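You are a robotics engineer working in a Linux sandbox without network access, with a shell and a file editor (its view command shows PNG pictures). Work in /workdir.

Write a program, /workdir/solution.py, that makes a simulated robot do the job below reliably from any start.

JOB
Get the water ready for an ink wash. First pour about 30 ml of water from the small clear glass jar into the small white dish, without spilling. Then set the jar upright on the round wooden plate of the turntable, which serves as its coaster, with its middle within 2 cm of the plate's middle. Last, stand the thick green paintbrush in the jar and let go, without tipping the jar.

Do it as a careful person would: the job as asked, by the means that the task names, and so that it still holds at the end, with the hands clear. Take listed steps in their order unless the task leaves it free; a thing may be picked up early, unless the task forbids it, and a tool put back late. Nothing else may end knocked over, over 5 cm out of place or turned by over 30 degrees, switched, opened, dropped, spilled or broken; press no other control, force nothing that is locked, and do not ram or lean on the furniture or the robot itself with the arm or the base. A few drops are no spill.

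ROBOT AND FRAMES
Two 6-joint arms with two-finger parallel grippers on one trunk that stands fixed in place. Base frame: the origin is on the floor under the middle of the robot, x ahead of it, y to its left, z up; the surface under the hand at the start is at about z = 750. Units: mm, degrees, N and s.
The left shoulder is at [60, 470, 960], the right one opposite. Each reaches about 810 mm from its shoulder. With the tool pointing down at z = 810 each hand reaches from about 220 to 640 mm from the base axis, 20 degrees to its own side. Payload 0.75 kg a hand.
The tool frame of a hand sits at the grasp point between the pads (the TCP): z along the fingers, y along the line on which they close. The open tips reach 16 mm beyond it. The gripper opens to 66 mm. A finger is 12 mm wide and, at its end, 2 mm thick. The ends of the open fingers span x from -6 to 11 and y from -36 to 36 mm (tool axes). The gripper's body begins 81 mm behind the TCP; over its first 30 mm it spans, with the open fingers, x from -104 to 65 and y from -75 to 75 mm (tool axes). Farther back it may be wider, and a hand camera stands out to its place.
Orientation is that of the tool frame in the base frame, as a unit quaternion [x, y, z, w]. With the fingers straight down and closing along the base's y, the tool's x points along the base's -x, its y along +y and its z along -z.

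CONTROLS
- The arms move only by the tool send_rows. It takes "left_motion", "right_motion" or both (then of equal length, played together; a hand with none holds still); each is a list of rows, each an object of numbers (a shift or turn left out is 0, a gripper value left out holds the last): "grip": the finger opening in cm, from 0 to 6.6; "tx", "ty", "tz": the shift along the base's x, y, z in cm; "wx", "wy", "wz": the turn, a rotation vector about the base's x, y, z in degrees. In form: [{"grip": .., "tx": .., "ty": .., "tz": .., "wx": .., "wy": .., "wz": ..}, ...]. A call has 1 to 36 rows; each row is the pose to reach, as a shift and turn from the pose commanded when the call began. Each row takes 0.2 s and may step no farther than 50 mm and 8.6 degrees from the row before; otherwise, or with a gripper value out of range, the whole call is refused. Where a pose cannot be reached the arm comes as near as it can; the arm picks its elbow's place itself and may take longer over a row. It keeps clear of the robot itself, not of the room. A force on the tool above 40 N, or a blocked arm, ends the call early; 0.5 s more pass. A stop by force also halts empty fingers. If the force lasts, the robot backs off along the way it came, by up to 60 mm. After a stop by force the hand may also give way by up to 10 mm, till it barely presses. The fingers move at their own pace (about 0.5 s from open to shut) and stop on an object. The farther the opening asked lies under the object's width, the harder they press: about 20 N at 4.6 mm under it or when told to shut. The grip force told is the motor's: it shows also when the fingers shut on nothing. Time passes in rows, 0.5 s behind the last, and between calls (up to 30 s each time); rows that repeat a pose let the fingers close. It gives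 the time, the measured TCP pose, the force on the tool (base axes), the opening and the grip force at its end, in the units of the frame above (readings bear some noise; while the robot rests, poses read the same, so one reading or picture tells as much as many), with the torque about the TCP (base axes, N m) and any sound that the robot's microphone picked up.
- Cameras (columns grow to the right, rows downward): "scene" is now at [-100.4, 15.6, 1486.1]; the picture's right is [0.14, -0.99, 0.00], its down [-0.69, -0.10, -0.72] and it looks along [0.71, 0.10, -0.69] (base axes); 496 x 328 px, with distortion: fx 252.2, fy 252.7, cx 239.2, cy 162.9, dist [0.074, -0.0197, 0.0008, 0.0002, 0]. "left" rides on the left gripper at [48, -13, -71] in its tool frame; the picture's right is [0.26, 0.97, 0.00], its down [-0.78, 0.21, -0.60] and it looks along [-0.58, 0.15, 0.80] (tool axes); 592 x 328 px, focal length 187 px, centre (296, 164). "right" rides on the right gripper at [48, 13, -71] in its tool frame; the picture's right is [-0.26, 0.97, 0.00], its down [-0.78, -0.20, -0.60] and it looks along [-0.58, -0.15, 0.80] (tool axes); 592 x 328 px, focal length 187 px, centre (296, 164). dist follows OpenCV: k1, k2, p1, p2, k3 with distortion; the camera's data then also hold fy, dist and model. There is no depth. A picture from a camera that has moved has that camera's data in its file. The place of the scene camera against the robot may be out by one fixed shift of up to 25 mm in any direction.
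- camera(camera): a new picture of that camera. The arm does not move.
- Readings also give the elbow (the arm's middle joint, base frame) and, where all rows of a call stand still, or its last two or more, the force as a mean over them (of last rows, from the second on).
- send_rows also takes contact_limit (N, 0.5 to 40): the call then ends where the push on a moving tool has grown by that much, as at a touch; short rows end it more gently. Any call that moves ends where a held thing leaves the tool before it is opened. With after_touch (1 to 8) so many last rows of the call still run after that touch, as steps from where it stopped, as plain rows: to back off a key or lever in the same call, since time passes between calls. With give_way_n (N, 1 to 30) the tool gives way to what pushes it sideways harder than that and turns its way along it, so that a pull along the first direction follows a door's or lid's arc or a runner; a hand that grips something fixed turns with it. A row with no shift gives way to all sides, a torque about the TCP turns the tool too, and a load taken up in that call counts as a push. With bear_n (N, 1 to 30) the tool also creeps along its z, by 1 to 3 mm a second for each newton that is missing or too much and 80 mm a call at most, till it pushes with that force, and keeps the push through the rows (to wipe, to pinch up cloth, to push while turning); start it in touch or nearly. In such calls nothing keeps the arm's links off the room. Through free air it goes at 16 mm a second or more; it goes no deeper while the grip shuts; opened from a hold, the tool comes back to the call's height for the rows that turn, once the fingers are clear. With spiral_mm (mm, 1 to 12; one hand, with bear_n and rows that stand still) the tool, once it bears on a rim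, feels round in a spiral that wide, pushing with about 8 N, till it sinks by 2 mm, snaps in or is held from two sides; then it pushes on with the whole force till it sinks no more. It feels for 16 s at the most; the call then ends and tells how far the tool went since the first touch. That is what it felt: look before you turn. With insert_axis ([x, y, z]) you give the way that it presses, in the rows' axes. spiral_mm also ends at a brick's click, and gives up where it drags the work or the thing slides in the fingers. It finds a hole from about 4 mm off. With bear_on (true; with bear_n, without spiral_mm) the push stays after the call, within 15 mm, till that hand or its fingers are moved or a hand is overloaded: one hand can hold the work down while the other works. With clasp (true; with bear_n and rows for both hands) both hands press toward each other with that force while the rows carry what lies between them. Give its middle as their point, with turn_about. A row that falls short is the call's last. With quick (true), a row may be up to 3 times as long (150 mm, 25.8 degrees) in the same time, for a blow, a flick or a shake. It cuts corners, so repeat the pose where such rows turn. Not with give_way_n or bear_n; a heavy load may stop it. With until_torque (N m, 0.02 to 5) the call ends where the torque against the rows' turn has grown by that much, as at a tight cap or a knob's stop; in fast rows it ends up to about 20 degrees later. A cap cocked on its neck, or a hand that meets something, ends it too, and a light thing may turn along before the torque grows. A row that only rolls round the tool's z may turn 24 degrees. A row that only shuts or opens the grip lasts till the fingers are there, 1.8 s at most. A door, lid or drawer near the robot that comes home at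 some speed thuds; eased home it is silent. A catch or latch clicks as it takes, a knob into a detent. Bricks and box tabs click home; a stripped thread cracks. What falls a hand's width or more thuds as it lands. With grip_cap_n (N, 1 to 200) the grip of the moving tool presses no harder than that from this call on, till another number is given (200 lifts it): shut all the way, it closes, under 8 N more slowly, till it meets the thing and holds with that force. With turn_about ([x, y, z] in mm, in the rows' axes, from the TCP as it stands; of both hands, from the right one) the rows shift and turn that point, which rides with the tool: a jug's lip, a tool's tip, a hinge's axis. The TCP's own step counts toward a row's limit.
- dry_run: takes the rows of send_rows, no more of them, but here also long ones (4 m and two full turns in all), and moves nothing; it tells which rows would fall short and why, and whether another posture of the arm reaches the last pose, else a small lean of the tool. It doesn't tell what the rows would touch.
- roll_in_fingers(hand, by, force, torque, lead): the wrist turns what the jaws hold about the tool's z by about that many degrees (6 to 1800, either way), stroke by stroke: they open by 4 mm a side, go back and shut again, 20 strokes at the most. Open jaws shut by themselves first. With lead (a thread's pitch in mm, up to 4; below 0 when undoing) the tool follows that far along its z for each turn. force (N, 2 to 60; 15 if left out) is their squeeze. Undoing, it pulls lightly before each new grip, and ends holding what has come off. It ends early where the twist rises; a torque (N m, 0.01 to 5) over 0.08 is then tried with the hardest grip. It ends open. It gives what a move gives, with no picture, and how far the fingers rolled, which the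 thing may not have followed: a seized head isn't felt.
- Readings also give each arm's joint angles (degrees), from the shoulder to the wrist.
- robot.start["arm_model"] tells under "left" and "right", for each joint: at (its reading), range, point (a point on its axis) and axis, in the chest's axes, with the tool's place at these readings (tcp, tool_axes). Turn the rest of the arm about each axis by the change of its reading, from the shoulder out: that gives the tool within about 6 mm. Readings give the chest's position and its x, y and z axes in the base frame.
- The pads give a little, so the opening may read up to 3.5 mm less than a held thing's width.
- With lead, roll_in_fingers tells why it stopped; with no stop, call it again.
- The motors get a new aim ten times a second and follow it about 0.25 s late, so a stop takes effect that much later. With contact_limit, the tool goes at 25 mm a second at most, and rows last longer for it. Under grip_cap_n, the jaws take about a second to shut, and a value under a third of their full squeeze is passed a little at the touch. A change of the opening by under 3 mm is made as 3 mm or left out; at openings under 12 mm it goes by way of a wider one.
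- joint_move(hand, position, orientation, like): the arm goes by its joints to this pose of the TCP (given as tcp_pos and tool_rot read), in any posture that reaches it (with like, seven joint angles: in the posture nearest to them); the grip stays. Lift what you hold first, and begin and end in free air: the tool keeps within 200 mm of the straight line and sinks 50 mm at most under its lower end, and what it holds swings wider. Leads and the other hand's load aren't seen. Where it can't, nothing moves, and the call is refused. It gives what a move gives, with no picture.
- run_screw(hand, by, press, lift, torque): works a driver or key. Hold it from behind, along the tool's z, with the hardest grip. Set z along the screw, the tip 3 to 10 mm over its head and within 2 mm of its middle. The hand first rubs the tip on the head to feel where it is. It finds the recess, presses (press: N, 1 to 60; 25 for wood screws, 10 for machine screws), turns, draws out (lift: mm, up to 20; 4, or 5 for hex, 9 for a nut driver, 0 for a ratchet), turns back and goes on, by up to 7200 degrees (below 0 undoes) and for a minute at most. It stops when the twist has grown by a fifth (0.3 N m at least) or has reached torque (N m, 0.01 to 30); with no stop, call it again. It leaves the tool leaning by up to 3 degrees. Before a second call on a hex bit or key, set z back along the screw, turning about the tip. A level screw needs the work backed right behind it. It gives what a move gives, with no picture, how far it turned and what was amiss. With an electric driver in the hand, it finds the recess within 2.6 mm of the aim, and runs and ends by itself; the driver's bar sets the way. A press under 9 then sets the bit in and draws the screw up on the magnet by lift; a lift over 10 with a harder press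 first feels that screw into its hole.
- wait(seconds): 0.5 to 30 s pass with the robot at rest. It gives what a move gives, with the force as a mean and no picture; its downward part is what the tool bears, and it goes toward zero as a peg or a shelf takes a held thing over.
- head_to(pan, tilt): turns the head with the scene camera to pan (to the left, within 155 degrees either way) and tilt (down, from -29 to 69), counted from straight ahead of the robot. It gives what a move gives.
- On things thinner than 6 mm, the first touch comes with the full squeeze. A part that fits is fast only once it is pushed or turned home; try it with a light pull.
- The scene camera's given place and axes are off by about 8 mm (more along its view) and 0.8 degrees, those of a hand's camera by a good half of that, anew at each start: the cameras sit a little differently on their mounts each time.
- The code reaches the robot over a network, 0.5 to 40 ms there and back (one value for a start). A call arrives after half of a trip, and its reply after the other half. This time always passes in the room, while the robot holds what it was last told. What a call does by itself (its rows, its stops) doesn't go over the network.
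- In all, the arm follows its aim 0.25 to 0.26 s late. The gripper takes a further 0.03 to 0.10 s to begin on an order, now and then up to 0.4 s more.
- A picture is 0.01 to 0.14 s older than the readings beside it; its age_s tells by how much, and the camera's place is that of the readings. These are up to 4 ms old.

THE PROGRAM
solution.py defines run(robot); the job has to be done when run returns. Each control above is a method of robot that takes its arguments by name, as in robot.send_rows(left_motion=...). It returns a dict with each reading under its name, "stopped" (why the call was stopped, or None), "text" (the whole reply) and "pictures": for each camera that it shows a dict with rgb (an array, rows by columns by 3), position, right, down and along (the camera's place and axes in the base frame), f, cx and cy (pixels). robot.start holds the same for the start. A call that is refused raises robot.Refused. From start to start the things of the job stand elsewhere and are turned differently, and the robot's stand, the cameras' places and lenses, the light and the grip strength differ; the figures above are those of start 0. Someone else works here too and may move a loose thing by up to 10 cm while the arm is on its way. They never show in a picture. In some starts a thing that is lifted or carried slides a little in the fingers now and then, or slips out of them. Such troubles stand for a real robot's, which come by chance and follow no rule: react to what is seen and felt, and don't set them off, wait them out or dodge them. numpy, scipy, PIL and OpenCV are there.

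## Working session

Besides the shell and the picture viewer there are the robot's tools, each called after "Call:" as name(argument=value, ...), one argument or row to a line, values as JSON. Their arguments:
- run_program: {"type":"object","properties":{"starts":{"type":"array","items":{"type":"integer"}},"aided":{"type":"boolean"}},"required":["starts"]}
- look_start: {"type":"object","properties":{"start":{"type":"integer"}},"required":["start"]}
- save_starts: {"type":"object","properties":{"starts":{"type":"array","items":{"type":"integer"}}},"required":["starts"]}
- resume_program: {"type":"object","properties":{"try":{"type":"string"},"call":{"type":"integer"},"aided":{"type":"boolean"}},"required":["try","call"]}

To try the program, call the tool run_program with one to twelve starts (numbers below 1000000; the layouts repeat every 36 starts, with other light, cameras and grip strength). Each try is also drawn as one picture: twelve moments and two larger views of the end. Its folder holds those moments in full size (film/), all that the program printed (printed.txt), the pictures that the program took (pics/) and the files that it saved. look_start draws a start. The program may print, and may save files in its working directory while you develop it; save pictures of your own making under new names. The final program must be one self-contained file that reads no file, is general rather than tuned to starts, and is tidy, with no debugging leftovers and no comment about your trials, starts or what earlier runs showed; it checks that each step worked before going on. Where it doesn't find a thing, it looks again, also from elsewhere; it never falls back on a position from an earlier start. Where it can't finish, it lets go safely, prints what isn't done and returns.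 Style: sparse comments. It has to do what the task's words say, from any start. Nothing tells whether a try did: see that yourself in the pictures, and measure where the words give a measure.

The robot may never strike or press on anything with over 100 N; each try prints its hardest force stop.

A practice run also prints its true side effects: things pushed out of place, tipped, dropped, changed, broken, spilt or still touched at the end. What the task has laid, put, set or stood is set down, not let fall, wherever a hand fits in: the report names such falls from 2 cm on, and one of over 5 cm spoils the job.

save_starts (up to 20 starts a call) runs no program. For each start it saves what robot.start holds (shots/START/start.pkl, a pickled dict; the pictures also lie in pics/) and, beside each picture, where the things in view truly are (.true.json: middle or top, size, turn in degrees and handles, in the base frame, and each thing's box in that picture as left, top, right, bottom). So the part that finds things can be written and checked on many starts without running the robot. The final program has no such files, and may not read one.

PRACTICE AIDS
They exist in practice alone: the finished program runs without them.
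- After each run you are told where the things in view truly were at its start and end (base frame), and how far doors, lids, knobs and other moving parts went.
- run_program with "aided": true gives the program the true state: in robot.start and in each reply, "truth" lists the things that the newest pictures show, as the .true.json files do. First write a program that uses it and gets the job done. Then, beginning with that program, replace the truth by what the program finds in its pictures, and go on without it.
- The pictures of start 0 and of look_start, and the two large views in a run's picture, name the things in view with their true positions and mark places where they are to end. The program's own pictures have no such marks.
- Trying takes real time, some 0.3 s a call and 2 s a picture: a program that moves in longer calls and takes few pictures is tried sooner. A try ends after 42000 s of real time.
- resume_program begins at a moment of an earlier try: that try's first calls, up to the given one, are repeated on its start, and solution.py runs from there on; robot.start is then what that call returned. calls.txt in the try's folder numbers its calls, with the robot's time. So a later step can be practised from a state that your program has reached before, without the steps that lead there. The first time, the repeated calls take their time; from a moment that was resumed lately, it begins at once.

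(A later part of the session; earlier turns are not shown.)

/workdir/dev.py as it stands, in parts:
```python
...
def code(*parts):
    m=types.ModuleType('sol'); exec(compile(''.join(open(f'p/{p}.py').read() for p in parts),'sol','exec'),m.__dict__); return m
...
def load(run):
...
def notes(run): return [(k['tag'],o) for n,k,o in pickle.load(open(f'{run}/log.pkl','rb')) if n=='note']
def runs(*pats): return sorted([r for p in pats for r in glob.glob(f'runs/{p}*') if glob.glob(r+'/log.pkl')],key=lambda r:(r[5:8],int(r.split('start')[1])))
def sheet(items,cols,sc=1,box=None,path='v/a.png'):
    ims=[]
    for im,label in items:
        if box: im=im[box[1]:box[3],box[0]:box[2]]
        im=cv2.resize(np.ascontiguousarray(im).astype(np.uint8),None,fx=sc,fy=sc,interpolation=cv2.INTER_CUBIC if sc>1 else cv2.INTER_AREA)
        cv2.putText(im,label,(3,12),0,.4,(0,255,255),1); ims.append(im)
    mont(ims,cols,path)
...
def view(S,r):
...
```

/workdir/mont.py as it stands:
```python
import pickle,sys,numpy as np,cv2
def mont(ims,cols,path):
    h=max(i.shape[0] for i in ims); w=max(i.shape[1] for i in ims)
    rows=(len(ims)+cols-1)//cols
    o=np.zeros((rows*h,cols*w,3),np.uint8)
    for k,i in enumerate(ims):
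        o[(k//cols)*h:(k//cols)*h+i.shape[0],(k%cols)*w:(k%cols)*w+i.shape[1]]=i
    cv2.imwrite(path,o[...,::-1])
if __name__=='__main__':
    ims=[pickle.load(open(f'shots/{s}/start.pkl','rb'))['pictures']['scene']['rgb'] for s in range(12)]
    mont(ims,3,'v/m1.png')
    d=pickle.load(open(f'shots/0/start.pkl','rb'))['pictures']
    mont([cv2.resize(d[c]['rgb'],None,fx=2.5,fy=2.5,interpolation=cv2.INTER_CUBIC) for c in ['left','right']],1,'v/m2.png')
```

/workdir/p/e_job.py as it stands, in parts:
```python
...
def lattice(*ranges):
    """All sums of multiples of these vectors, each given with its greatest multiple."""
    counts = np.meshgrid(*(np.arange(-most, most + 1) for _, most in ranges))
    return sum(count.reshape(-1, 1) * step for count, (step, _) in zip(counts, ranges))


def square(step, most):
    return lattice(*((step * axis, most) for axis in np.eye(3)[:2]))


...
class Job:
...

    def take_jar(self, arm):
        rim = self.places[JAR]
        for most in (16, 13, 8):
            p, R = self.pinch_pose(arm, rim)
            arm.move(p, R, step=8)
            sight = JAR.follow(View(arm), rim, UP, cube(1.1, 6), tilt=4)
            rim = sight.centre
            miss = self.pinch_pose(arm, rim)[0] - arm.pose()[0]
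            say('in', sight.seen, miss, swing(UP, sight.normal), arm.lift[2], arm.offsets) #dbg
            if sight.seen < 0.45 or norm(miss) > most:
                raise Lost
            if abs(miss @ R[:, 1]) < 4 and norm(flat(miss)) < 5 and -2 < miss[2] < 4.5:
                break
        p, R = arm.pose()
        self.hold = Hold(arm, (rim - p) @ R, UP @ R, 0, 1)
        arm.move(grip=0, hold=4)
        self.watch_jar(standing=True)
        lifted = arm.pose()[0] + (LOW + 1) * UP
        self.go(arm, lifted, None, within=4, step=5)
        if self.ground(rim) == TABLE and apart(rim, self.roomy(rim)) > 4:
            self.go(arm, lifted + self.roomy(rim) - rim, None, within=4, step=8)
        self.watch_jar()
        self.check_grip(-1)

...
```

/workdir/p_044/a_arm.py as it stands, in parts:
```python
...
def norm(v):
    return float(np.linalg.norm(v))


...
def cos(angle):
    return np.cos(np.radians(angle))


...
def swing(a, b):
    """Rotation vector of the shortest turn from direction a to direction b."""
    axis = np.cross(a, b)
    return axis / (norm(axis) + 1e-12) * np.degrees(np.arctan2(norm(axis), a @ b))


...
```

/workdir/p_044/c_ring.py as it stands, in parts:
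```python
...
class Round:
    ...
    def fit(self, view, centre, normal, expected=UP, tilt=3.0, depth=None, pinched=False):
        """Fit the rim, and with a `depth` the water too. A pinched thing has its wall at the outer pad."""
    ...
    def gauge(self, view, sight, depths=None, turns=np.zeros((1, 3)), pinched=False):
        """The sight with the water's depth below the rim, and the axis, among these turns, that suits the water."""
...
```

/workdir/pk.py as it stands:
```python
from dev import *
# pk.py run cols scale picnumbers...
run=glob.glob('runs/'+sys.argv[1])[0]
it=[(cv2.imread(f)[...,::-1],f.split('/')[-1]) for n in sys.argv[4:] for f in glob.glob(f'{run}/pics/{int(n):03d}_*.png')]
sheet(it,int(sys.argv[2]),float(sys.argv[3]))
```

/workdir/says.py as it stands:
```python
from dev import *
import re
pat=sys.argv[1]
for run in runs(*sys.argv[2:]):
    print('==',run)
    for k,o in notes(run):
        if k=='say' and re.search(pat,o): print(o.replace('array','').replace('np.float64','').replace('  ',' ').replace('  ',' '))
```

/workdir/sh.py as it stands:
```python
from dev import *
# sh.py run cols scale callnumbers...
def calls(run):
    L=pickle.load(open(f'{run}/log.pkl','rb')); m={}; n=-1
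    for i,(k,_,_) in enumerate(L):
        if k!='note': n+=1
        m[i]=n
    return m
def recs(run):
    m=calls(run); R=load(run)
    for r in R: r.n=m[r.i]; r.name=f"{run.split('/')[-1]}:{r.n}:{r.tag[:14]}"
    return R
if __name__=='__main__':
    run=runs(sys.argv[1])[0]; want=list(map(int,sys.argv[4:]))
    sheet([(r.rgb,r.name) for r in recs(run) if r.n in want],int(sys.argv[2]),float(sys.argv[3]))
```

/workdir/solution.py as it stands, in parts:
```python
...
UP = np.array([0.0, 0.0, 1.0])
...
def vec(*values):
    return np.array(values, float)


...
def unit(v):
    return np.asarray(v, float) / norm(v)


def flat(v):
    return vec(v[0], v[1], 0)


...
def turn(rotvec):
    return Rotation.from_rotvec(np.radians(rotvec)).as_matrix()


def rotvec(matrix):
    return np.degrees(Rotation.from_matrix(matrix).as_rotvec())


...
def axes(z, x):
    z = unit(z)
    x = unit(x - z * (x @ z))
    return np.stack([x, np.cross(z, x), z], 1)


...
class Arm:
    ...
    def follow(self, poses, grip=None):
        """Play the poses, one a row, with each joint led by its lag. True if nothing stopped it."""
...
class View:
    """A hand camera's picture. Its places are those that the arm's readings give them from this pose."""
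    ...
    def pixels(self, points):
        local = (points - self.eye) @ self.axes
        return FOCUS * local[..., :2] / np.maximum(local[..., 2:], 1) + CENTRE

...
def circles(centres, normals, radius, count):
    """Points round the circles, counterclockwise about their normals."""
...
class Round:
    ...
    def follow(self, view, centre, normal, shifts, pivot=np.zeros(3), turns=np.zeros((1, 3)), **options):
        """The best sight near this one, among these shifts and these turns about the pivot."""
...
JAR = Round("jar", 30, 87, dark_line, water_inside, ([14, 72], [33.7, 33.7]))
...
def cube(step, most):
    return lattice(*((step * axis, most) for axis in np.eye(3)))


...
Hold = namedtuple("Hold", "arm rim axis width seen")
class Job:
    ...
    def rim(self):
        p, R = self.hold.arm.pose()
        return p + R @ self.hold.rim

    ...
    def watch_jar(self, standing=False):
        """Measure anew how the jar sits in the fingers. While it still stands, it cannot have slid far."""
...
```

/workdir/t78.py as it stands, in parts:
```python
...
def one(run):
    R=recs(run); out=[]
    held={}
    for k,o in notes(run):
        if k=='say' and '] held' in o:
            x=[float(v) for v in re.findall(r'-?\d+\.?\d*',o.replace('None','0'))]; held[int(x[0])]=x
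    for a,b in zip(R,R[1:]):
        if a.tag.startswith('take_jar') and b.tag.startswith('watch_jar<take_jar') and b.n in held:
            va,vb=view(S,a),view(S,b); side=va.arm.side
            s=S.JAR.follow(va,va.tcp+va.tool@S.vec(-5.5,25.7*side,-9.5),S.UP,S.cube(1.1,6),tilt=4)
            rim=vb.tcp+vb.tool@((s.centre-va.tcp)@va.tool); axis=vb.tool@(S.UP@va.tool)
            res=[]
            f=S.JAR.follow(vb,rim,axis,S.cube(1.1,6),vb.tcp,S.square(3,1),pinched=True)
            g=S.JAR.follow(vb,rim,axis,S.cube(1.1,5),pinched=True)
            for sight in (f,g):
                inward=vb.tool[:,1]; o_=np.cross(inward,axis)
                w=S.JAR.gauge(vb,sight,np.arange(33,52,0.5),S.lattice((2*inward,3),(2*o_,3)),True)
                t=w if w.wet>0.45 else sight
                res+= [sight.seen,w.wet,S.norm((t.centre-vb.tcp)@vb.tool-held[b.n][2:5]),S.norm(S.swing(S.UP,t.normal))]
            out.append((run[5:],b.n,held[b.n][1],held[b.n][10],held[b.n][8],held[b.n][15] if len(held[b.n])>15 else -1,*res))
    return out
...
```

```bash
cd /workdir && md5sum solution.py && cat > t80.py <<'E'
from sh import *
import json,types
S=code('a_arm','b_view','c_ring','d_brush','e_job')
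run='runs/046_start347'
r0=[r for r in recs('runs/047_start347') if r.cam=='left'][0]; view(S,r0); M=np.load('runs/047_start347/mount_left.npy'); print('mount',M)
class A:
    side=1; name='left'; shoulder=np.array([60,470,960.])
    def __init__(s): s.mounts=[M]*7
    def at(s,n,w):
        j=json.load(open(f'{run}/pics/{n:03d}_left.json')); C=np.array([j['right'],j['down'],j['along']]).T
        cam=S.axes(S.vec(-0.5765,0.1535,0.8025),S.vec(0.2565,0.9665,0)); s.R=S.turn(S.rotvec(C@cam.T)); s.p=np.array(j['position'])-s.R@S.vec(48,-13,-71)
        s.rgb=cv2.imread(f'{run}/pics/{n:03d}_left.png')[...,::-1]; s.w=w
    def pose(s): return s.p,s.R
    def width(s): return s.w
    def picture(s): return s.rgb
    def outward(s,p): return S.unit(S.flat(p-s.shoulder))
def draw(v,c,n,depth=None):
    im=np.ascontiguousarray(v.rgb.astype(np.uint8))
    for q in v.pixels(S.circles(c,n,30,64)): cv2.circle(im,tuple(np.int32(q.round())),1,(255,0,0),-1)
    for q in v.pixels(S.circles(c-87*n,n,33,48)): cv2.circle(im,tuple(np.int32(q.round())),1,(0,255,0),-1)
    return im
if __name__=='__main__':
    S.say=lambda *a:print(*[round(x,2) if isinstance(x,float) else x for x in a]); S.SPY=types.SimpleNamespace(truth={})
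    a=A(); a.at(29,28); v=S.View(a)
    s=S.JAR.follow(v,v.tcp+v.tool@S.vec(-5.5,25.7,-9.5),S.UP,S.cube(1.1,6),tilt=4); print(s.seen,(s.centre-v.tcp)@v.tool)
    J=S.Job.__new__(S.Job); J.hold=S.Hold(a,(s.centre-a.p)@a.R,S.UP@a.R,0,1); it=[]
    for n,w in ((31,5.5),(34,5.0),(39,5.0),(43,5.0),(48,5.0),(54,5.0)):
        a.at(n,w); print(n,'tool up',S.UP@a.R*57.3,a.p)
        try: v=J.watch_jar(n==31)
        except S.Lost: print('lost'); v=S.View(a)
        it.append((draw(v,J.rim(),a.R@J.hold.axis),str(n)))
    sheet(it,3,1.3,(150,0,520,260))
E
rm -f v/a.png; python3 t80.py
```

```text
802e2dd7a428d9620922803f44cc16ba  solution.py
mount [-6.9 -0.7  6.6  0.2 -0.2 -0.3]
0.607638888888889 [ -4.7  28.1 -13.7]
31 tool up [-26.6 -14.5 -48.6] [471.6  74.6 831. ]
held 0.47 [ -5.1  25.9 -12. ] axis [-26.9 -15.9 -48. ] tilt 1.56 w 5.5 wet 0.64 39.33 true [None, None]
34 tool up [-25.8 -14.2 -49.1] [472.1  74.1 843.3]
held 0.43 [ -5.4  25.7 -13.1] axis [-25.5 -16.4 -48.6] tilt 2.32 w 5.0 wet 0.53 41.87 true [None, None]
39 tool up [-18.8 -36.1 -40.3] [482.2 113.  843.7]
held 0.45 [ -5.4  25.  -13.5] axis [-29.  -17.7 -46.1] tilt 21.95 w 5.0 wet 0.59 34.7 true [None, None]
43 tool up [-17.3 -38.  -39.3] [496.5 154.9 844.9]
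held 0.47 [ -6.5  26.1 -11.8] axis [-25.1 -16.8 -48.7] tilt 24.63 w 5.0 wet 0.54 42.88 true [None, None]
48 tool up [-11.3 -43.4 -35.7] [493.1 156.1 842.8]
held 0.4 [-11.6  21.9 -10.8] axis [-20.3 -25.7 -47. ] tilt 22.96 w 5.0 wet 0.54 49.08 true [None, None]
54 tool up [-12.7 -43.8 -34.7] [497.6 149.3 843.7]
held 0.36 [ -9.7  25.  -15.2] axis [-24.4 -21.9 -47. ] tilt 28.05 w 5.0 wet 0.55 43.05 true [None, None]
```

View /workdir/v/a.png

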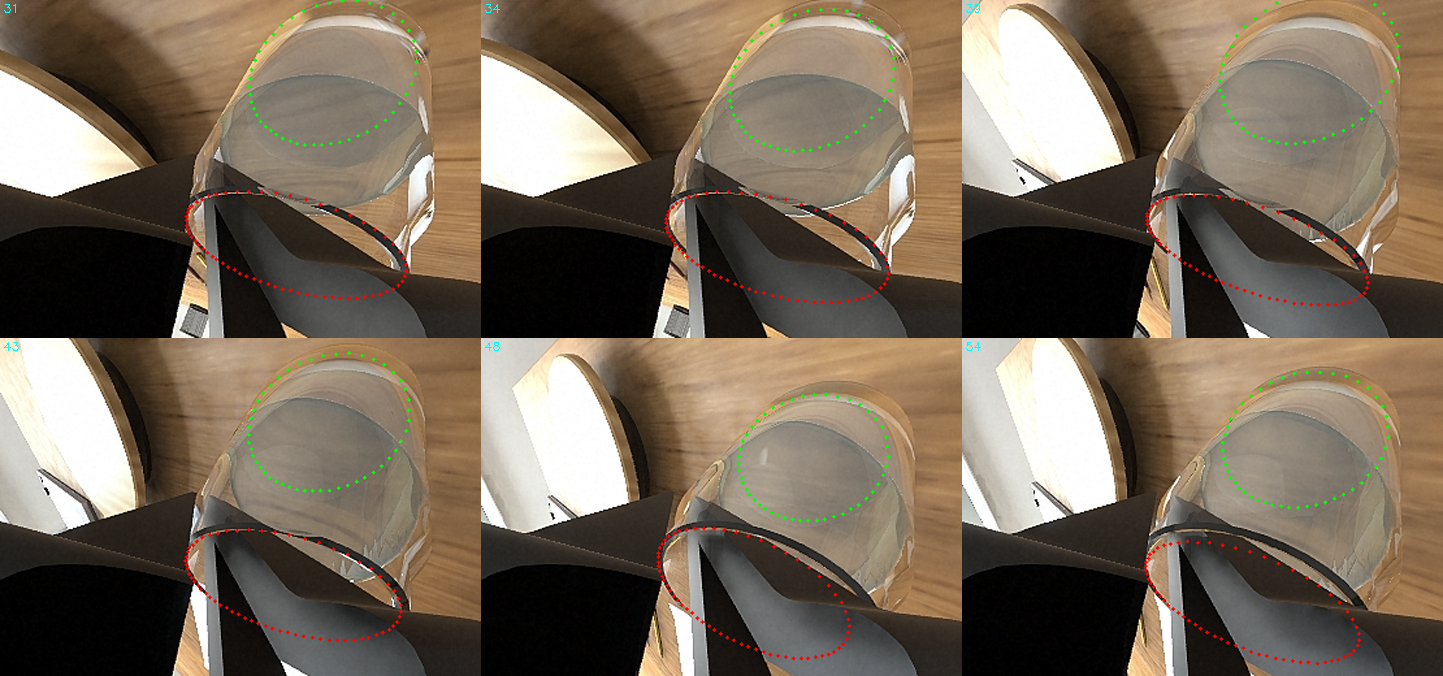

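```bash
cd /workdir && python3 says.py 'held|leg|down|put|RECOVER|EARLY|GAUGE|slid|ready|tilt|\] in |water|dish' 047_start343 | cut -c1-200 | head -50
```

```text
== runs/047_start343
[17] water 38.73 0.82 [ 0.2 0.2 -0. ]
[19] water 39.74 0.78 [-0.2 -0. 0. ]
[21] water 40.18 0.79 [-0.1 0.3 -0. ]
[23] in 0.90 [-0.2 -0. 2.8] [ 1. -0.4 0. ] 0.58 [ 0. -0. 0.3 -3.7 1.8 -2.5]
[25] held 0.54 [ -5.6 25.4 -10. ] axis [-23. -17.1 -49.6] tilt 2.38 w 5.00 wet 0.60 40.26 true [[583.0, 246.0, 795.0], 2]
[28] held 0.57 [ -4.5 24.8 -11.4] axis [-24.2 -17.4 -48.9] tilt 3.36 w 5.00 wet 0.56 36.50 true [[583.0, 246.0, 807.0], 3]
[29] leg [548.3 283.2 814.6] 11.00 [1.4 0.3 3.4]
[30] held 0.59 [ -5.9 25.6 -10. ] axis [-22.2 -17.5 -49.8] tilt 2.48 w 5.00 wet 0.57 42.02 true [[556.0, 270.0, 806.0], 2]
[31] leg [518.7 308.3 777. ] 11.00 [0.4 0.6 4. ]
[32] held 0.54 [-5.9 25.7 -9.9] axis [-22.1 -17.5 -49.9] tilt 0.56 w 5.00 wet 0.56 42.11 true [[522.0, 296.0, 808.0], 1]
[32] dish 0.97 [ 6. -5.5 4.6]
[34] held 0.61 [ -5.3 25.3 -10.8] axis [-22.9 -17.7 -49.5] tilt 27.34 w 5.00 wet 0.67 40.01 true [[536.0, 320.0, 813.0], 28]
[34] dish 0.68 [-3.7 -3.5 3.6]
[36] held 0.87 [ -1.6 26.3 -10.1] axis [-22.9 -17.7 -49.5] tilt 44.48 w 11.00 wet 0 None true [[542.0, 331.0, 810.0], 38]
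[36] tilt 44.48 38 jar-dish error [-9.4 -4.7 3.6] [ 9.9 -1.2 0. ]
[38] held 0.63 [ 1.4 26.9 -2.7] axis [-18.7 -8.9 -53.4] tilt 57.96 w 3.80 wet 0 None true [[548.0, 322.0, 809.0], 54]
[38] ready 57.96 54 brim 54.55 peak 64.45 depth 39.74 amount 30
[40] held 0.75 [-0. 26.9 -4.6] axis [-11.5 -12.2 -54.8] tilt 32.41 w 3.80 wet 0.60 46.32 true [[544.0, 328.0, 814.0], 32]
[42] held 0.69 [ 0.2 27.3 -4.1] axis [-12.3 -10.9 -54.9] tilt 1.66 w 3.80 wet 0.81 44.66 true [[534.0, 294.0, 804.0], 1]
[42] dish 0.84 [-2.6 -1.7 4.4]
[42] EARLY 0.88 0.76 15.95 14.30
[49] down [-2.6 -1.6 1.1] 4.67
[49] put [[531.0, 294.0, 794.0], 1]
[55] GAUGE 0.97 15.91 14.43
[61] water 44.37 0.86 [0. 0.2 0. ]
[63] water 44.79 0.88 [0.1 0.2 0. ]
[65] water 45.34 0.72 [-0.7 0.1 -0. ]
[67] in 0.93 [-0.4 -1.1 2.8] [ 1.1 -0.8 0. ] 0.19 [ 0. 0. 0.3 -3.6 1.6 -2.6]
[69] held 0.54 [ -5.1 26. -11.9] axis [-22. -16.6 -50.3] tilt 2.40 w 4.10 wet 0.58 47.37 true [[533.0, 294.0, 795.0], 2]
[72] held 0.56 [ -5.1 25.9 -11.9] axis [-22.1 -16.6 -50.2] tilt 1.92 w 4.10 wet 0.69 47.20 true [[533.0, 293.0, 808.0], 2]
[73] held 0.56 [ -5. 25.8 -12. ] axis [-22.1 -16.7 -50.2] tilt 2.01 w 4.10 wet 0.64 46.83 true [[533.0, 293.0, 808.0], 2]
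[73] dish 0.94 [ 2.4 -2.2 3.3]
[75] held 0.63 [ -4.4 25.3 -12.6] axis [-22.9 -17.1 -49.7] tilt 26.98 w 4.10 wet 0.61 44.08 true [[536.0, 321.0, 814.0], 27]
[75] dish 0.67 [-1.8 -2.6 3.5]
[77] held 0.56 [ -4.5 25.3 -12.6] axis [-22.9 -17.1 -49.7] tilt 48.09 w 4.10 wet 0 None true [[537.0, 329.0, 815.0], 48]
[77] tilt 48.09 48 jar-dish error [-0.6 -0.6 0.7] [ 9.9 -1.2 0. ]
[78] ready 51.75 52 brim 57.71 peak 64.97 depth 44.79 amount 15.57
[80] held 0.59 [ -4.8 25.4 -12.4] axis [-22.3 -17.4 -49.8] tilt 34.78 w 4.10 wet 0.62 51.84 true [[536.0, 325.0, 812.0], 35]
[82] held 0.59 [ -5. 25.6 -12. ] axis [-22. -17.1 -50.1] tilt 0.19 w 4.10 wet 0.66 53.78 true [[531.0, 296.0, 804.0], 1]
[82] dish 0.80 [-2.5 -3.5 4.3]
[82] EARLY 0.83 0.82 10.85 33.25
[83] leg [522.3 245.4 836.9] 11.00 [-0.2 0.1 -2.2]
[84] held 0.56 [ -5. 25.7 -11.8] axis [-22.4 -16.8 -50. ] tilt 0.93 w 4.10 wet 0.70 52.91 true [[524.0, 232.0, 802.0], 1]
[85] leg [517.5 181.8 826.2] 11.00 [ 0.9 1. -0.9]
[86] held 0.50 [ -4.3 25.3 -12.7] axis [-23.4 -16.8 -49.6] tilt 1.46 w 4.10 wet 0.55 52.71 true [[519.0, 171.0, 803.0], 1]
[87] leg [511.8 135.3 815.4] 11.00 [ 1. -0.3 -1. ]
[88] held 0.56 [ -3.9 25. -12.3] axis [-24.3 -15.8 -49.4] tilt 1.26 w 4.10 wet 0.49 51.58 true [[514.0, 121.0, 802.0], 1]
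[89] leg [496.6 133.9 804.7] 11.00 [-0.7 0.6 -2.4]
[90] held 0.54 [ -4.3 25.3 -12.7] axis [-23. -17. -49.7] tilt 1.41 w 4.10 wet 0.54 53.36 true [[498.0, 121.0, 801.0], 2]
```

```bash
cd /workdir && cat > t81.py <<'E'
from t80 import *
S.say=lambda *a:None; S.SPY=types.SimpleNamespace(truth={})
np.set_printoptions(precision=2)
a=A(); it=[]
for rim0,ax0 in (([-5.1,25.9,-12],[-26.9,-15.9,-48]),([-6.3,26.4,-11.2],[-26.9,-16.4,-47.8]),([-4.7,26.5,-13.7],[-26.6,-14.5,-48.6])):
  for n,w in ((31,5.5),(34,6),(34,5.0),(34,4.2),(39,5),(43,5)):
    a.at(n,w); v=S.View(a); p,R=a.pose(); rim=p+R@rim0; axis=R@S.unit(ax0); inward=R[:,1]; out=np.cross(inward,axis)
    f=S.JAR.fit(v,rim,axis,axis,pinched=True)
    turns=S.lattice((4*inward,4),(3.5*out,4))+7*a.outward(rim); shifts=S.lattice((1.7*axis,8),(2.2*out,3),(1.5*inward,1))-8*axis
    g=S.JAR.follow(v,rim,axis,shifts,p,turns,tilt=8,pinched=True) if n>31 else S.JAR.follow(v,rim,axis,S.cube(1.1,6),p,S.square(3,1),pinched=True)
    o=[]
    for s in (f,g):
        t=S.JAR.gauge(v,s,np.arange(33,52,0.5),S.lattice((2*inward,3),(2*out,3)),True)
        o.append(f'{s.seen:.2f} {((s.centre-p)@R).round()} {(s.normal@R*57.3).round()} w {t.seen:.2f} {t.wet:.2f} {(t.normal@R*57.3).round()}')
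    print(n,w,' | '.join(o))
E
python3 t81.py
```

```text
mount [-6.9 -0.7  6.6  0.2 -0.2 -0.3]
31 5.5 0.50 [ -6.  26. -13.] [-25. -15. -49.] w 0.33 0.58 [-25. -17. -49.] | 0.40 [ -4.  25. -13.] [-28. -16. -47.] w 0.30 0.52 [-26. -18. -48.]
34 6 0.42 [ -5.  26. -12.] [-28. -16. -48.] w 0.38 0.64 [-26. -15. -49.] | 0.30 [-10.  23. -14.] [-15. -28. -48.] w 0.28 0.26 [-16. -33. -44.]
34 5.0 0.42 [ -5.  26. -12.] [-28. -14. -48.] w 0.40 0.52 [-28. -16. -47.] | 0.42 [ -7.  25. -17.] [-18. -19. -51.] w 0.26 0.43 [-22. -15. -51.]
34 4.2 0.43 [ -5.  27. -12.] [-28. -15. -48.] w 0.31 0.63 [-26. -15. -49.] | 0.28 [ -8.  25. -17.] [-16. -22. -50.] w 0.14 0.30 [-22. -18. -50.]
39 5 0.42 [ -6.  26. -13.] [-28. -16. -47.] w 0.42 0.53 [-27. -17. -47.] | 0.43 [ -6.  26. -11.] [-28. -14. -48.] w 0.42 0.55 [-28. -18. -47.]
43 5 0.45 [ -5.  25. -13.] [-26. -19. -47.] w 0.50 0.51 [-27. -18. -47.] | 0.49 [ -6.  26. -12.] [-26. -17. -49.] w 0.52 0.50 [-26. -17. -48.]
31 5.5 0.42 [ -5.  26. -12.] [-29. -14. -48.] w 0.38 0.54 [-25. -17. -49.] | 0.50 [ -5.  28. -10.] [-29. -15. -47.] w 0.40 0.55 [-27. -15. -48.]
34 6 0.47 [ -4.  25. -13.] [-28. -17. -47.] w 0.42 0.61 [-26. -16. -49.] | 0.49 [ -3.  26. -11.] [-32. -16. -45.] w 0.26 0.55 [-25. -17. -49.]
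34 5.0 0.45 [ -4.  25. -13.] [-28. -17. -47.] w 0.33 0.47 [-25. -17. -49.] | 0.38 [ -5.  19. -27.] [-20. -35. -41.] w 0.28 0.15 [-15. -34. -43.]
34 4.2 0.31 [ -5.  26. -12.] [-27. -16. -48.] w 0.33 0.53 [-26. -16. -48.] | 0.40 [-3. 27. -9.] [-34. -15. -43.] w 0.19 0.38 [-28. -16. -47.]
39 5 0.42 [ -6.  26. -12.] [-28. -16. -47.] w 0.38 0.53 [-27. -18. -47.] | 0.36 [ -6.  19. -29.] [-16. -39. -39.] w 0.21 0.10 [-19. -36. -40.]
43 5 0.40 [ -5.  25. -13.] [-26. -19. -47.] w 0.47 0.42 [-26. -18. -47.] | 0.54 [ -5.  26. -12.] [-26. -15. -49.] w 0.52 0.58 [-24. -17. -49.]
31 5.5 0.36 [ -6.  27. -11.] [-26. -15. -49.] w 0.43 0.51 [-27. -16. -48.] | 0.47 [ -6.  26. -14.] [-25. -16. -49.] w 0.40 0.58 [-25. -18. -48.]
34 6 0.45 [ -5.  26. -11.] [-28. -13. -48.] w 0.40 0.58 [-26. -16. -49.] | 0.49 [ -4.  24. -16.] [-27. -21. -46.] w 0.31 0.57 [-28. -15. -48.]
34 5.0 0.36 [ -4.  25. -14.] [-29. -15. -47.] w 0.33 0.66 [-29. -15. -47.] | 0.43 [ -8.  25. -18.] [-17. -23. -50.] w 0.24 0.30 [-21. -20. -50.]
34 4.2 0.42 [ -4.  26. -14.] [-29. -15. -47.] w 0.19 0.52 [-24. -17. -49.] | 0.31 [ -4.  27. -10.] [-32. -19. -44.] w 0.26 0.63 [-27. -16. -48.]
39 5 0.43 [ -4.  26. -15.] [-29. -17. -47.] w 0.38 0.62 [-28. -17. -47.] | 0.38 [ -7.  24. -21.] [-18. -26. -48.] w 0.17 0.48 [-25. -19. -48.]
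43 5 0.52 [ -5.  26. -12.] [-26. -15. -49.] w 0.50 0.56 [-26. -16. -48.] | 0.56 [ -5.  26. -13.] [-26. -15. -49.] w 0.49 0.57 [-24. -17. -49.]
```

```bash
cd /workdir && cat > t82.py <<'E'
from sh import *
import re
num=lambda o:[float(v) for v in re.findall(r'-?\d+\.?\d*',o.replace('None','0'))]
tot=0
for run in runs(*sys.argv[1:]):
    N=[o for k,o in notes(run) if k=='say']; H=[]
    for i,o in enumerate(N):
        if '] held' in o: H.append(num(o))
        if '] ready' in o:
            tot+=1; x=num(o)
            k=max(j for j,h in enumerate(H) if h[8]<15); a,b=H[k],H[-1]
            dw=max(abs(h[9]-a[9]) for h in H[k:]); dr=np.array(b[2:5])-a[2:5]
            g=next((num(q)[-1] for q in N[i:] if 'GAUGE' in q),None)
            if dw>0.15 or np.linalg.norm(dr)>2.5 or abs(x[1]-x[2])>2.5: print(run[5:],int(x[0]),'dw %.1f'%dw,dr,'est/true %.0f/%.0f'%(x[1],x[2]),'brim %.0f'%x[3],'ml',g)
print(tot)
E
python3 t82.py 031 032 033 034 035 037 038 039 04
```

```text
031_start109 38 dw 0.6 [0.6 0.1 0.2] est/true 46/45 brim 52 ml 18.54
031_start109 83 dw 0.4 [1.1 1.  2.2] est/true 51/51 brim 57 ml 30.58
031_start303 65 dw 0.0 [-0.2 -0.9 -1.2] est/true 48/52 brim 55 ml 44.46
031_start306 76 dw 0.4 [ 0.9 -0.4 -1.2] est/true 48/49 brim 54 ml 30.23
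032_start77 39 dw 0.2 [ 0.2  0.  -1.4] est/true 50/51 brim 56 ml 38.35
032_start300 43 dw 0.3 [-0.2  0.2 -0.3] est/true 48/48 brim 54 ml 34.77
032_start303 38 dw 0.0 [ 0.2 -0.4 -0.2] est/true 48/54 brim 54 ml 50.74
033_start300 44 dw 0.6 [ 0.4  0.6 -1.4] est/true 45/48 brim 54 ml 41.63
033_start303 40 dw 0.4 [-0.2  0.3  0.2] est/true 48/48 brim 54 ml 33.78
034_start303 39 dw 0.3 [ 1.4 -1.6 -4.9] est/true 48/52 brim 54 ml 48.51
034_start306 37 dw 0.3 [ 0.7 -0.2 -0.8] est/true 48/48 brim 54 ml 29.23
034_start307 36 dw 0.2 [ 0.5 -0.2 -0.4] est/true 48/49 brim 54 ml 32.01
034_start311 36 dw 0.0 [-1.9  0.9  1.8] est/true 48/48 brim 54 ml 28.45
037_start303 184 dw 0.4 [-4.2  0.2  6.4] est/true 49/59 brim 55 ml 64.0
037_start313 34 dw 1.6 [3.8 2.5 1. ] est/true 47/48 brim 53 ml 30.7
037_start319 35 dw 0.3 [-0.8 -0.4 -1.6] est/true 48/46 brim 54 ml 25.65
037_start323 79 dw 0.3 [-2.6  0.5  2.9] est/true 51/50 brim 57 ml 33.31
038_start303 117 dw 0.3 [-1.6  0.2  3.3] est/true 50/48 brim 55 ml 29.54
038_start315 34 dw 1.0 [ 2.3 -1.3 -1. ] est/true 47/46 brim 53 ml 16.66
038_start319 37 dw 0.9 [ 0.6 -0.1 -0.5] est/true 48/48 brim 54 ml 31.36
039_start58 34 dw 0.4 [ 0.8 -0.9  0.2] est/true 48/48 brim 54 ml 35.22
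039_start307 37 dw 0.2 [-0.7  1.4  1.6] est/true 48/48 brim 54 ml 29.05
039_start319 37 dw 0.3 [ 0.3 -0.1 -0.6] est/true 48/49 brim 54 ml 32.72
041_start7 38 dw 0.4 [ 2.1  0.3 -0.7] est/true 49/49 brim 54 ml 31.31
041_start77 39 dw 0.4 [-0.6  0.2  0.6] est/true 50/49 brim 56 ml 33.43
042_start10 39 dw 0.6 [1.2 0.8 2.5] est/true 48/48 brim 54 ml 27.67
042_start23 37 dw 0.8 [-0.1  0.8  0.4] est/true 47/47 brim 53 ml 27.34
043_start77 38 dw 0.0 [-1.7  0.5  3.1] est/true 50/49 brim 56 ml 32.86
044_start5 40 dw 0.2 [-1.1  0.8  1.2] est/true 49/48 brim 55 ml 31.24
044_start58 36 dw 0.2 [-0.1  0.2 -0.5] est/true 48/48 brim 54 ml 33.08
044_start81 73 dw 0.5 [ 1.2 -0.7 -0.1] est/true 48/47 brim 54 ml 30.43
047_start331 37 dw 0.3 [ 1.8 -0.6 -0.9] est/true 49/48 brim 55 ml 30.75
047_start343 38 dw 6.0 [7.3 1.2 7.2] est/true 58/54 brim 55 ml 14.43
109
```

```bash
cd /workdir && cat > t83.py <<'E'
from sh import *
import re
from multiprocessing import Pool
S=code('a_arm','b_view','c_ring','d_brush','e_job')
num=lambda o:[float(v) for v in re.findall(r'-?\d+\.?\d*',o.replace('None','0'))]
def one(run):
    held={int(num(o)[0]):num(o) for k,o in notes(run) if k=='say' and '] held' in o and 'None, None' not in o}
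    out=[]; prev=None; last=''
    for r in recs(run):
        if r.n in held and prev and not last.startswith('take_jar'):
            h=held[r.n]; v=view(S,r); p,R=v.tcp,v.tool; arm=v.arm
            rim=p+R@prev[2:5]; axis=R@S.unit(prev[5:8]); inward=R[:,1]; o_=np.cross(inward,axis)
            f=S.JAR.fit(v,rim,axis,axis,pinched=True)
            if f.seen<0.85*prev[1] or abs(h[9]-prev[9])>0.15:
                turns=S.lattice((4*inward,4),(3.5*o_,4))+7*arm.side*arm.outward(rim); shifts=S.lattice((1.7*axis,8),(2.2*o_,3),(1.5*inward,1))-8*axis
                g=S.JAR.follow(v,rim,axis,shifts,p,turns,tilt=8,pinched=True); row=[]
                for s in (f,g):
                    t=S.JAR.gauge(v,s,np.arange(33,52,0.5),S.lattice((2*inward,3),(2*o_,3)),True) if s.normal[2]>S.cos(36) else s
                    u=t if t.wet>.45 else s
                    row+=[s.seen,t.wet,(s.centre-rim)@R[:,2],S.norm(S.swing(axis,u.normal)),S.norm(S.swing(S.UP,u.normal))-h[15]]
                out.append((run[5:].replace('_start',':'),r.n,h[9]-prev[9],h[15],*row))
        if r.n in held: prev=held[r.n]
        last=r.tag
    return out
with Pool(2) as P: O=sum(P.map(one,runs(*sys.argv[1:])),[])
pickle.dump(O,open('v/slid.pkl','wb')); print(len(O))
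for o in O:
    if o[12]>5 or o[7]>5 or abs(o[11])>3: print('%s %d dw%.1f T%.0f | %.2f %.2f dz%.0f a%.0f e%.0f | %.2f %.2f dz%.0f a%.0f e%.0f'%o)
E
time python3 t83.py 038 039 04
```

```text
147
038:303 72 dw-2.2 T0 | 0.14 0.66 dz3 a5 e5 | 0.71 0.62 dz15 a2 e0
038:303 124 dw0.0 T0 | 0.40 0.52 dz-1 a1 e2 | 0.43 0.51 dz4 a6 e6
039:77 32 dw-0.9 T0 | 0.05 0.33 dz-5 a2 e2 | 0.54 0.61 dz20 a0 e1
039:77 121 dw0.2 T3 | 0.45 0.56 dz-0 a0 e-0 | 0.50 0.59 dz7 a2 e0
039:103 29 dw-1.9 T0 | 0.10 0.69 dz3 a5 e5 | 0.82 0.64 dz15 a1 e0
039:110 35 dw-0.4 T4 | 0.24 0.64 dz1 a3 e-2 | 0.61 0.60 dz3 a4 e1
039:306 27 dw1.9 T3 | 0.28 0.50 dz4 a3 e0 | 0.87 0.55 dz9 a4 e-0
040:10 84 dw-1.0 T4 | 0.05 0.43 dz-3 a1 e1 | 0.45 0.48 dz6 a3 e-0
040:28 40 dw-0.1 T6 | 0.38 0.61 dz-2 a5 e-1 | 0.64 0.48 dz0 a6 e0
040:77 41 dw-0.2 T35 | 0.38 0.77 dz-4 a1 e0 | 0.40 0.79 dz-5 a1 e0
040:77 44 dw0.0 T1 | 0.31 0.77 dz-4 a2 e0 | 0.31 0.73 dz3 a6 e5
040:81 29 dw3.2 T9 | 0.17 0.49 dz-6 a5 e-4 | 0.70 0.54 dz5 a11 e2
040:81 31 dw-4.3 T30 | 0.24 0.68 dz-1 a2 e-0 | 0.75 0.67 dz9 a4 e0
040:87 34 dw-0.2 T1 | 0.36 0.61 dz1 a1 e-1 | 0.45 0.58 dz-4 a1 e-0
040:303 28 dw0.0 T1 | 0.23 0.74 dz2 a2 e3 | 0.50 0.76 dz7 a5 e0
040:303 53 dw-0.4 T2 | 0.66 0.60 dz-0 a1 e0 | 0.59 0.60 dz7 a5 e-0
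040:303 86 dw0.0 T3 | 0.12 0.56 dz3 a4 e3 | 0.66 0.59 dz7 a4 e1
040:307 34 dw-0.4 T13 | 0.16 0.31 dz-1 a3 e-11 | 0.69 0.54 dz14 a11 e-1
041:5 34 dw0.0 T0 | 0.42 0.53 dz-3 a0 e1 | 0.47 0.61 dz-4 a3 e3
041:5 49 dw0.0 T1 | 0.36 0.62 dz-3 a0 e-0 | 0.50 0.67 dz3 a1 e-0
041:5 54 dw-0.4 T6 | 0.61 0.59 dz0 a5 e-1 | 0.64 0.59 dz0 a5 e-1
041:32 36 dw0.0 T27 | 0.38 0.65 dz-1 a0 e0 | 0.43 0.50 dz-8 a1 e-0
041:77 36 dw-0.4 T27 | 0.42 0.62 dz-3 a4 e2 | 0.43 0.53 dz-4 a2 e1
041:303 84 dw0.0 T1 | 0.43 0.52 dz-0 a3 e2 | 0.47 0.49 dz3 a1 e-0
041:303 126 dw1.6 T2 | 0.28 0.44 dz-2 a8 e7 | 0.73 0.60 dz7 a3 e1
041:307 47 dw-1.0 T1 | 0.14 0.37 dz-2 a3 e2 | 0.69 0.40 dz13 a4 e2
041:307 49 dw-0.7 T6 | 0.61 0.49 dz1 a7 e1 | 0.68 0.51 dz3 a6 e1
041:307 97 dw-0.5 T7 | 0.14 0.60 dz0 a4 e-3 | 0.66 0.60 dz2 a8 e1
042:10 121 dw0.0 T1 | 0.30 0.59 dz0 a0 e-0 | 0.31 0.65 dz5 a2 e1
043:77 33 dw0.0 T0 | 0.40 0.44 dz-3 a1 e1 | 0.40 0.43 dz-3 a2 e1
043:87 34 dw0.0 T1 | 0.43 0.64 dz-1 a0 e-1 | 0.47 0.64 dz4 a3 e2
043:87 41 dw-0.4 T36 | 0.59 0.58 dz-1 a5 e-1 | 0.57 0.60 dz-0 a5 e-1
043:87 80 dw-0.1 T2 | 0.05 0.46 dz-3 a5 e3 | 0.76 0.35 dz13 a5 e3
043:87 82 dw-0.9 T8 | 0.38 0.55 dz5 a7 e-0 | 0.69 0.53 dz4 a7 e-0
043:87 119 dw-2.1 T0 | 0.05 0.51 dz2 a4 e4 | 0.73 0.32 dz15 a3 e2
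043:87 121 dw-0.7 T9 | 0.68 0.53 dz4 a8 e-1 | 0.78 0.52 dz4 a8 e-1
043:87 125 dw-0.3 T9 | 0.63 0.54 dz2 a9 e1 | 0.78 0.65 dz2 a10 e1
044:5 87 dw-0.4 T9 | 0.24 0.66 dz2 a9 e0 | 0.66 0.67 dz7 a9 e0
044:81 31 dw-0.8 T40 | 0.28 0.30 dz-1 a4 e-15 | 0.68 0.00 dz17 a13 e1
044:87 53 dw-0.6 T12 | 0.07 0.44 dz-4 a2 e-11 | 0.71 0.56 dz12 a12 e0
047:336 86 dw2.8 T10 | 0.49 0.32 dz-14 a4 e-7 | 0.75 0.41 dz6 a12 e-1
047:336 88 dw-4.1 T2 | 0.07 0.51 dz1 a2 e-0 | 0.76 0.47 dz12 a3 e1
047:336 90 dw-0.3 T6 | 0.75 0.56 dz1 a6 e-1 | 0.76 0.56 dz-0 a5 e-1
047:343 36 dw6.0 T38 | 0.33 0.36 dz-17 a13 e-6 | 0.87 0.00 dz-0 a12 e-0
047:343 38 dw-7.2 T54 | 0.19 0.00 dz3 a2 e-4 | 0.63 0.00 dz7 a11 e4
047:347 29 dw-1.5 T6 | 0.21 0.62 dz2 a10 e2 | 0.59 0.58 dz14 a8 e1
047:347 66 dw-0.2 T2 | 0.50 0.54 dz1 a1 e-1 | 0.36 0.58 dz9 a4 e1
047:347 85 dw0.0 T1 | 0.38 0.58 dz-1 a1 e0 | 0.42 0.40 dz-5 a14 e12
real	2m6.326s
user	3m4.201s
sys	0m3.712s
```

```bash
cd /workdir && python3 - <<'E'
from dev import *
it=[]
for s,ns in ((343,(155,160,162,166,170,202,210,212,237)),(347,(176,180,209,213,219,243))):
    it+=[(cv2.imread(glob.glob(f'runs/046_start{s}/pics/{n:03d}_*.png')[0])[...,::-1],f'{s}:{n}') for n in ns]
sheet(it,3,0.75)
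E
awk '$1>125 && $1<215 {printf "%s:%s%s ", $1,$2,substr($4,1,1)}' runs/046_start343/calls.txt
```

```text
126:182.4c 127:186.2s 128:186.2c 129:189.2s 130:189.2c 131:192.8s 132:192.9c 133:194.6s 134:194.6c 135:195.6s 136:195.6c 137:196.5s 138:197.8s 139:198.6s 140:198.6c 141:199.3s 142:200.2s 143:200.9s 144:201.0c 145:201.9s 146:202.6s 147:203.5s 148:204.7s 149:205.8s 150:206.9s 151:208.0s 152:209.2s 153:210.3s 154:212.0s 155:213.3s 156:214.2s 157:216.5s 158:217.8s 159:219.9s 160:220.8s 161:223.8s 162:223.8c 163:226.2s 164:226.2c 165:228.1s 166:228.1c 167:230.2s 168:230.3c 169:233.3s 170:233.3c 171:236.7s 172:238.1s 173:238.1c 174:239.6s 175:239.6c 176:240.6s 177:240.6c 178:242.1s 179:244.2s 180:244.2c 181:246.1s 182:246.1c 183:247.2s 184:248.3s 185:249.5s 186:250.6s 187:251.7s 188:252.8s 189:254.0s 190:255.1s 191:256.2s 192:257.3s 193:258.5s 194:259.6s 195:260.7s 196:261.8s 197:263.0s 198:264.1s 199:265.8s 200:266.9s 201:268.1s 202:270.0s 203:272.2s 204:274.1s 205:274.1c 206:275.7s 207:275.7c 208:276.6s 209:276.6c 210:277.7s 211:279.0s 212:279.0c 213:280.2s 214:280.2c 
```

View /workdir/v/a.png

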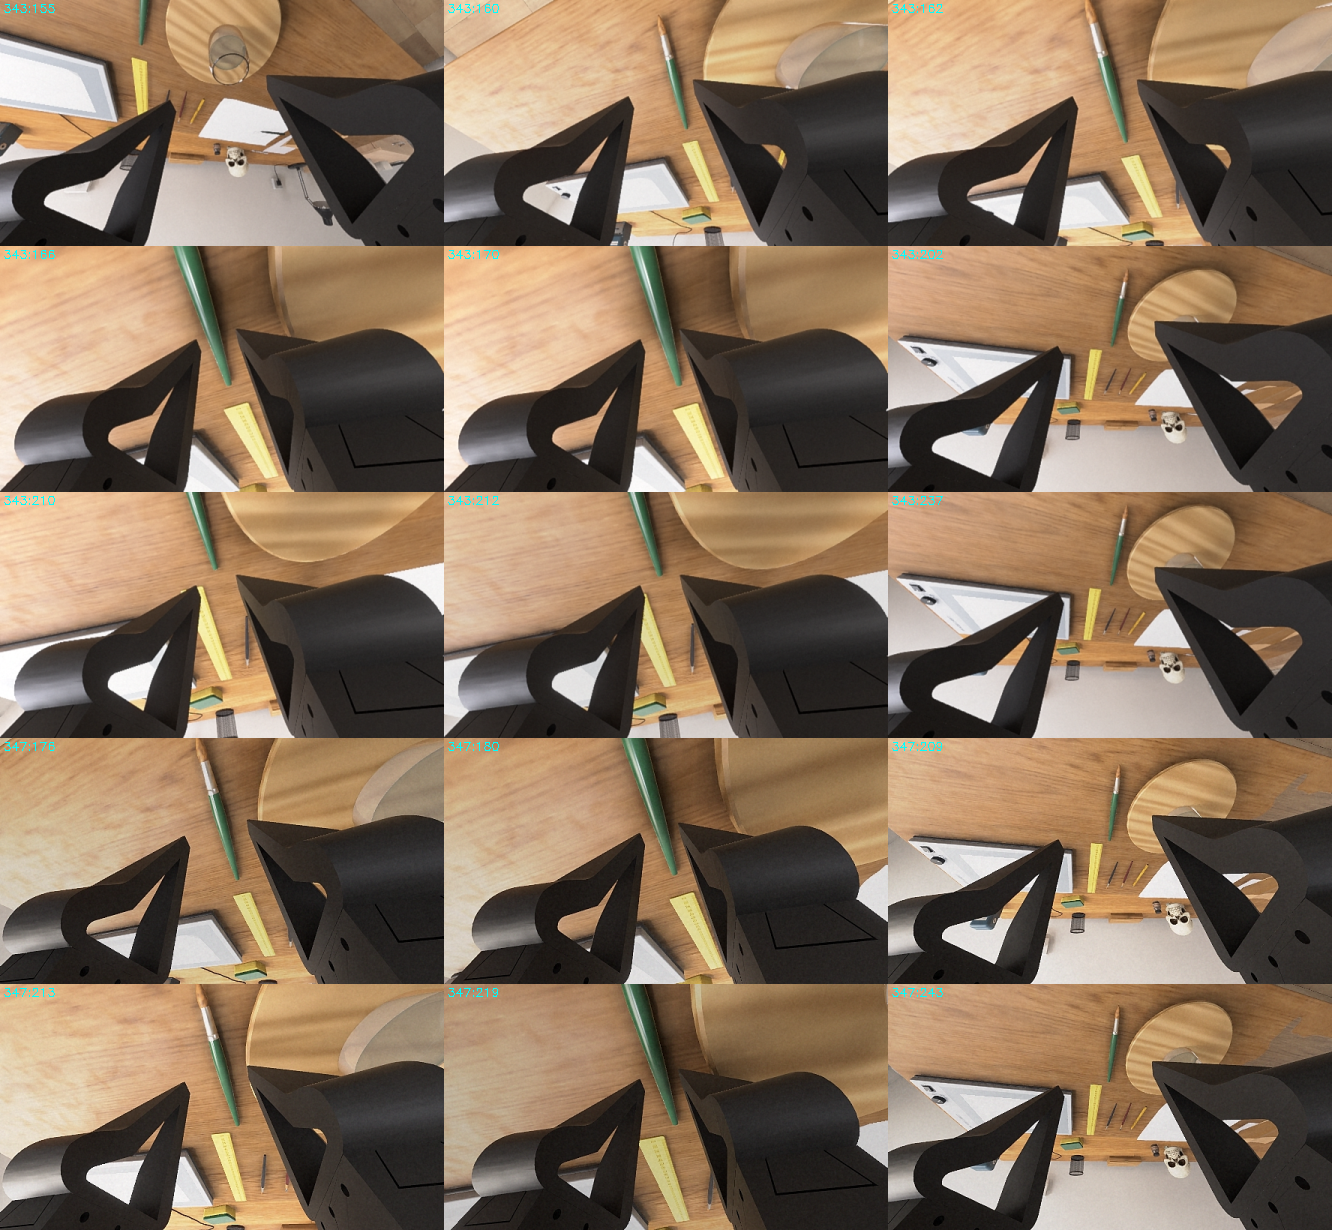

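```bash
cd /workdir && python3 - <<'E'
from dev import *
import json
S=code('a_arm','b_view','c_ring','d_brush','e_job')
for s,ns in ((343,(158,160,162,166,170,202,204,207,210,212,237,239,241,244,246)),(347,(174,176,180,211,213,219,245,247,250))):
  for n in ns:
    j=json.load(open(f'runs/046_start{s}/pics/{n:03d}_right.json')); C=np.array([j['right'],j['down'],j['along']]).T
    cam=S.axes(S.vec(-0.5765,-0.1535,0.8025),S.vec(-0.2565,0.9665,0)); R=C@cam.T; p=np.array(j['position'])-R@S.vec(48,13,-71)
    print(s,n,p,'z',R[:,2]*57.3,'x',R[:,0]*57.3,'stretch %.0f'%S.norm(p-200*R[:,2]-[60,-470,960]))
E
rm -f v/a.png; python3 pk.py 046_start343 3 0.75 202 204 207 239 241 244
```

```text
343 158 [ 432.9 -243.4  996.9] z [ 11.3   7.3 -55.7] x [-49.1 -26.4 -13.4] stretch 453
343 160 [ 470.8 -200.8  898.1] z [ -1.8  -2.  -57.2] x [-57.1   4.    1.7] stretch 519
343 162 [ 488.7 -197.5  848.8] z [ -1.9  -0.8 -57.3] x [-57.2   3.2   1.8] stretch 523
343 166 [ 550.4 -203.7  798.3] z [ -1.6   5.5 -57. ] x [-57.2   3.2   1.9] stretch 555
343 170 [ 549.2 -210.7  795.6] z [ -1.6   5.5 -57. ] x [-57.2   2.9   1.8] stretch 551
343 202 [ 435.4 -243.5  989.9] z [ 10.8   7.1 -55.8] x [-49.1 -26.6 -12.9] stretch 453
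343 204 [ 486.4 -184.7  898.7] z [ -1.7  -1.4 -57.3] x [-56.9  -6.1   1.9] stretch 539
343 207 [ 508.6 -178.3  848.3] z [ -1.6  -1.  -57.3] x [-56.9  -6.6   1.8] stretch 549
343 210 [ 606.1 -177.4  881.2] z [  4.2   8.3 -56.5] x [-56.6  -7.1  -5.2] stretch 605
343 212 [ 605.5 -178.1  849.3] z [  2.8   8.1 -56.7] x [-56.7  -7.   -3.8] stretch 603
343 237 [ 442.1 -242.8 1003.3] z [ 11.7   7.7 -55.6] x [-48.8 -26.7 -14. ] stretch 461
343 239 [ 486.9 -184.   899.6] z [ -1.8  -1.3 -57.3] x [-57.   -5.6   1.9] stretch 540
343 241 [ 509.5 -179.3  849.1] z [ -1.8  -1.1 -57.3] x [-56.9  -6.7   1.9] stretch 550
343 244 [ 568.6 -176.8  799.1] z [ -2.8   5.5 -57. ] x [-56.8  -7.1   2.2] stretch 588
343 246 [ 569.2 -184.   795.6] z [ -3.   5. -57.] x [-56.8  -7.    2.3] stretch 586
347 174 [ 471.5 -241.8  900.4] z [  0.7   0.8 -57.3] x [-57.2   3.3  -0.6] stretch 488
347 176 [ 491.5 -243.1  849.2] z [  1.    1.8 -57.3] x [-57.2   3.   -0.9] stretch 490
347 180 [ 552.6 -254.2  799.4] z [  1.9   7.3 -56.8] x [-57.2   3.1  -1.5] stretch 523
347 211 [ 495.8 -238.1  899.5] z [  0.3   0.8 -57.3] x [-56.8  -7.3  -0.4] stretch 511
347 213 [ 514.  -234.3  849.7] z [  1.1   1.5 -57.3] x [-56.9  -6.8  -1.3] stretch 514
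347 219 [ 572.9 -234.3  798.1] z [  0.2   7.3 -56.8] x [-56.9  -6.9  -1. ] stretch 555
347 245 [ 493.7 -236.1  898.6] z [  1.    1.1 -57.3] x [-56.9  -6.8  -1.2] stretch 507
347 247 [ 513.5 -234.8  849.6] z [  0.7   1.6 -57.3] x [-56.8  -7.2  -0.9] stretch 514
347 250 [ 573.7 -234.8  799.1] z [  0.3   7.4 -56.8] x [-56.9  -6.9  -1.2] stretch 555
```

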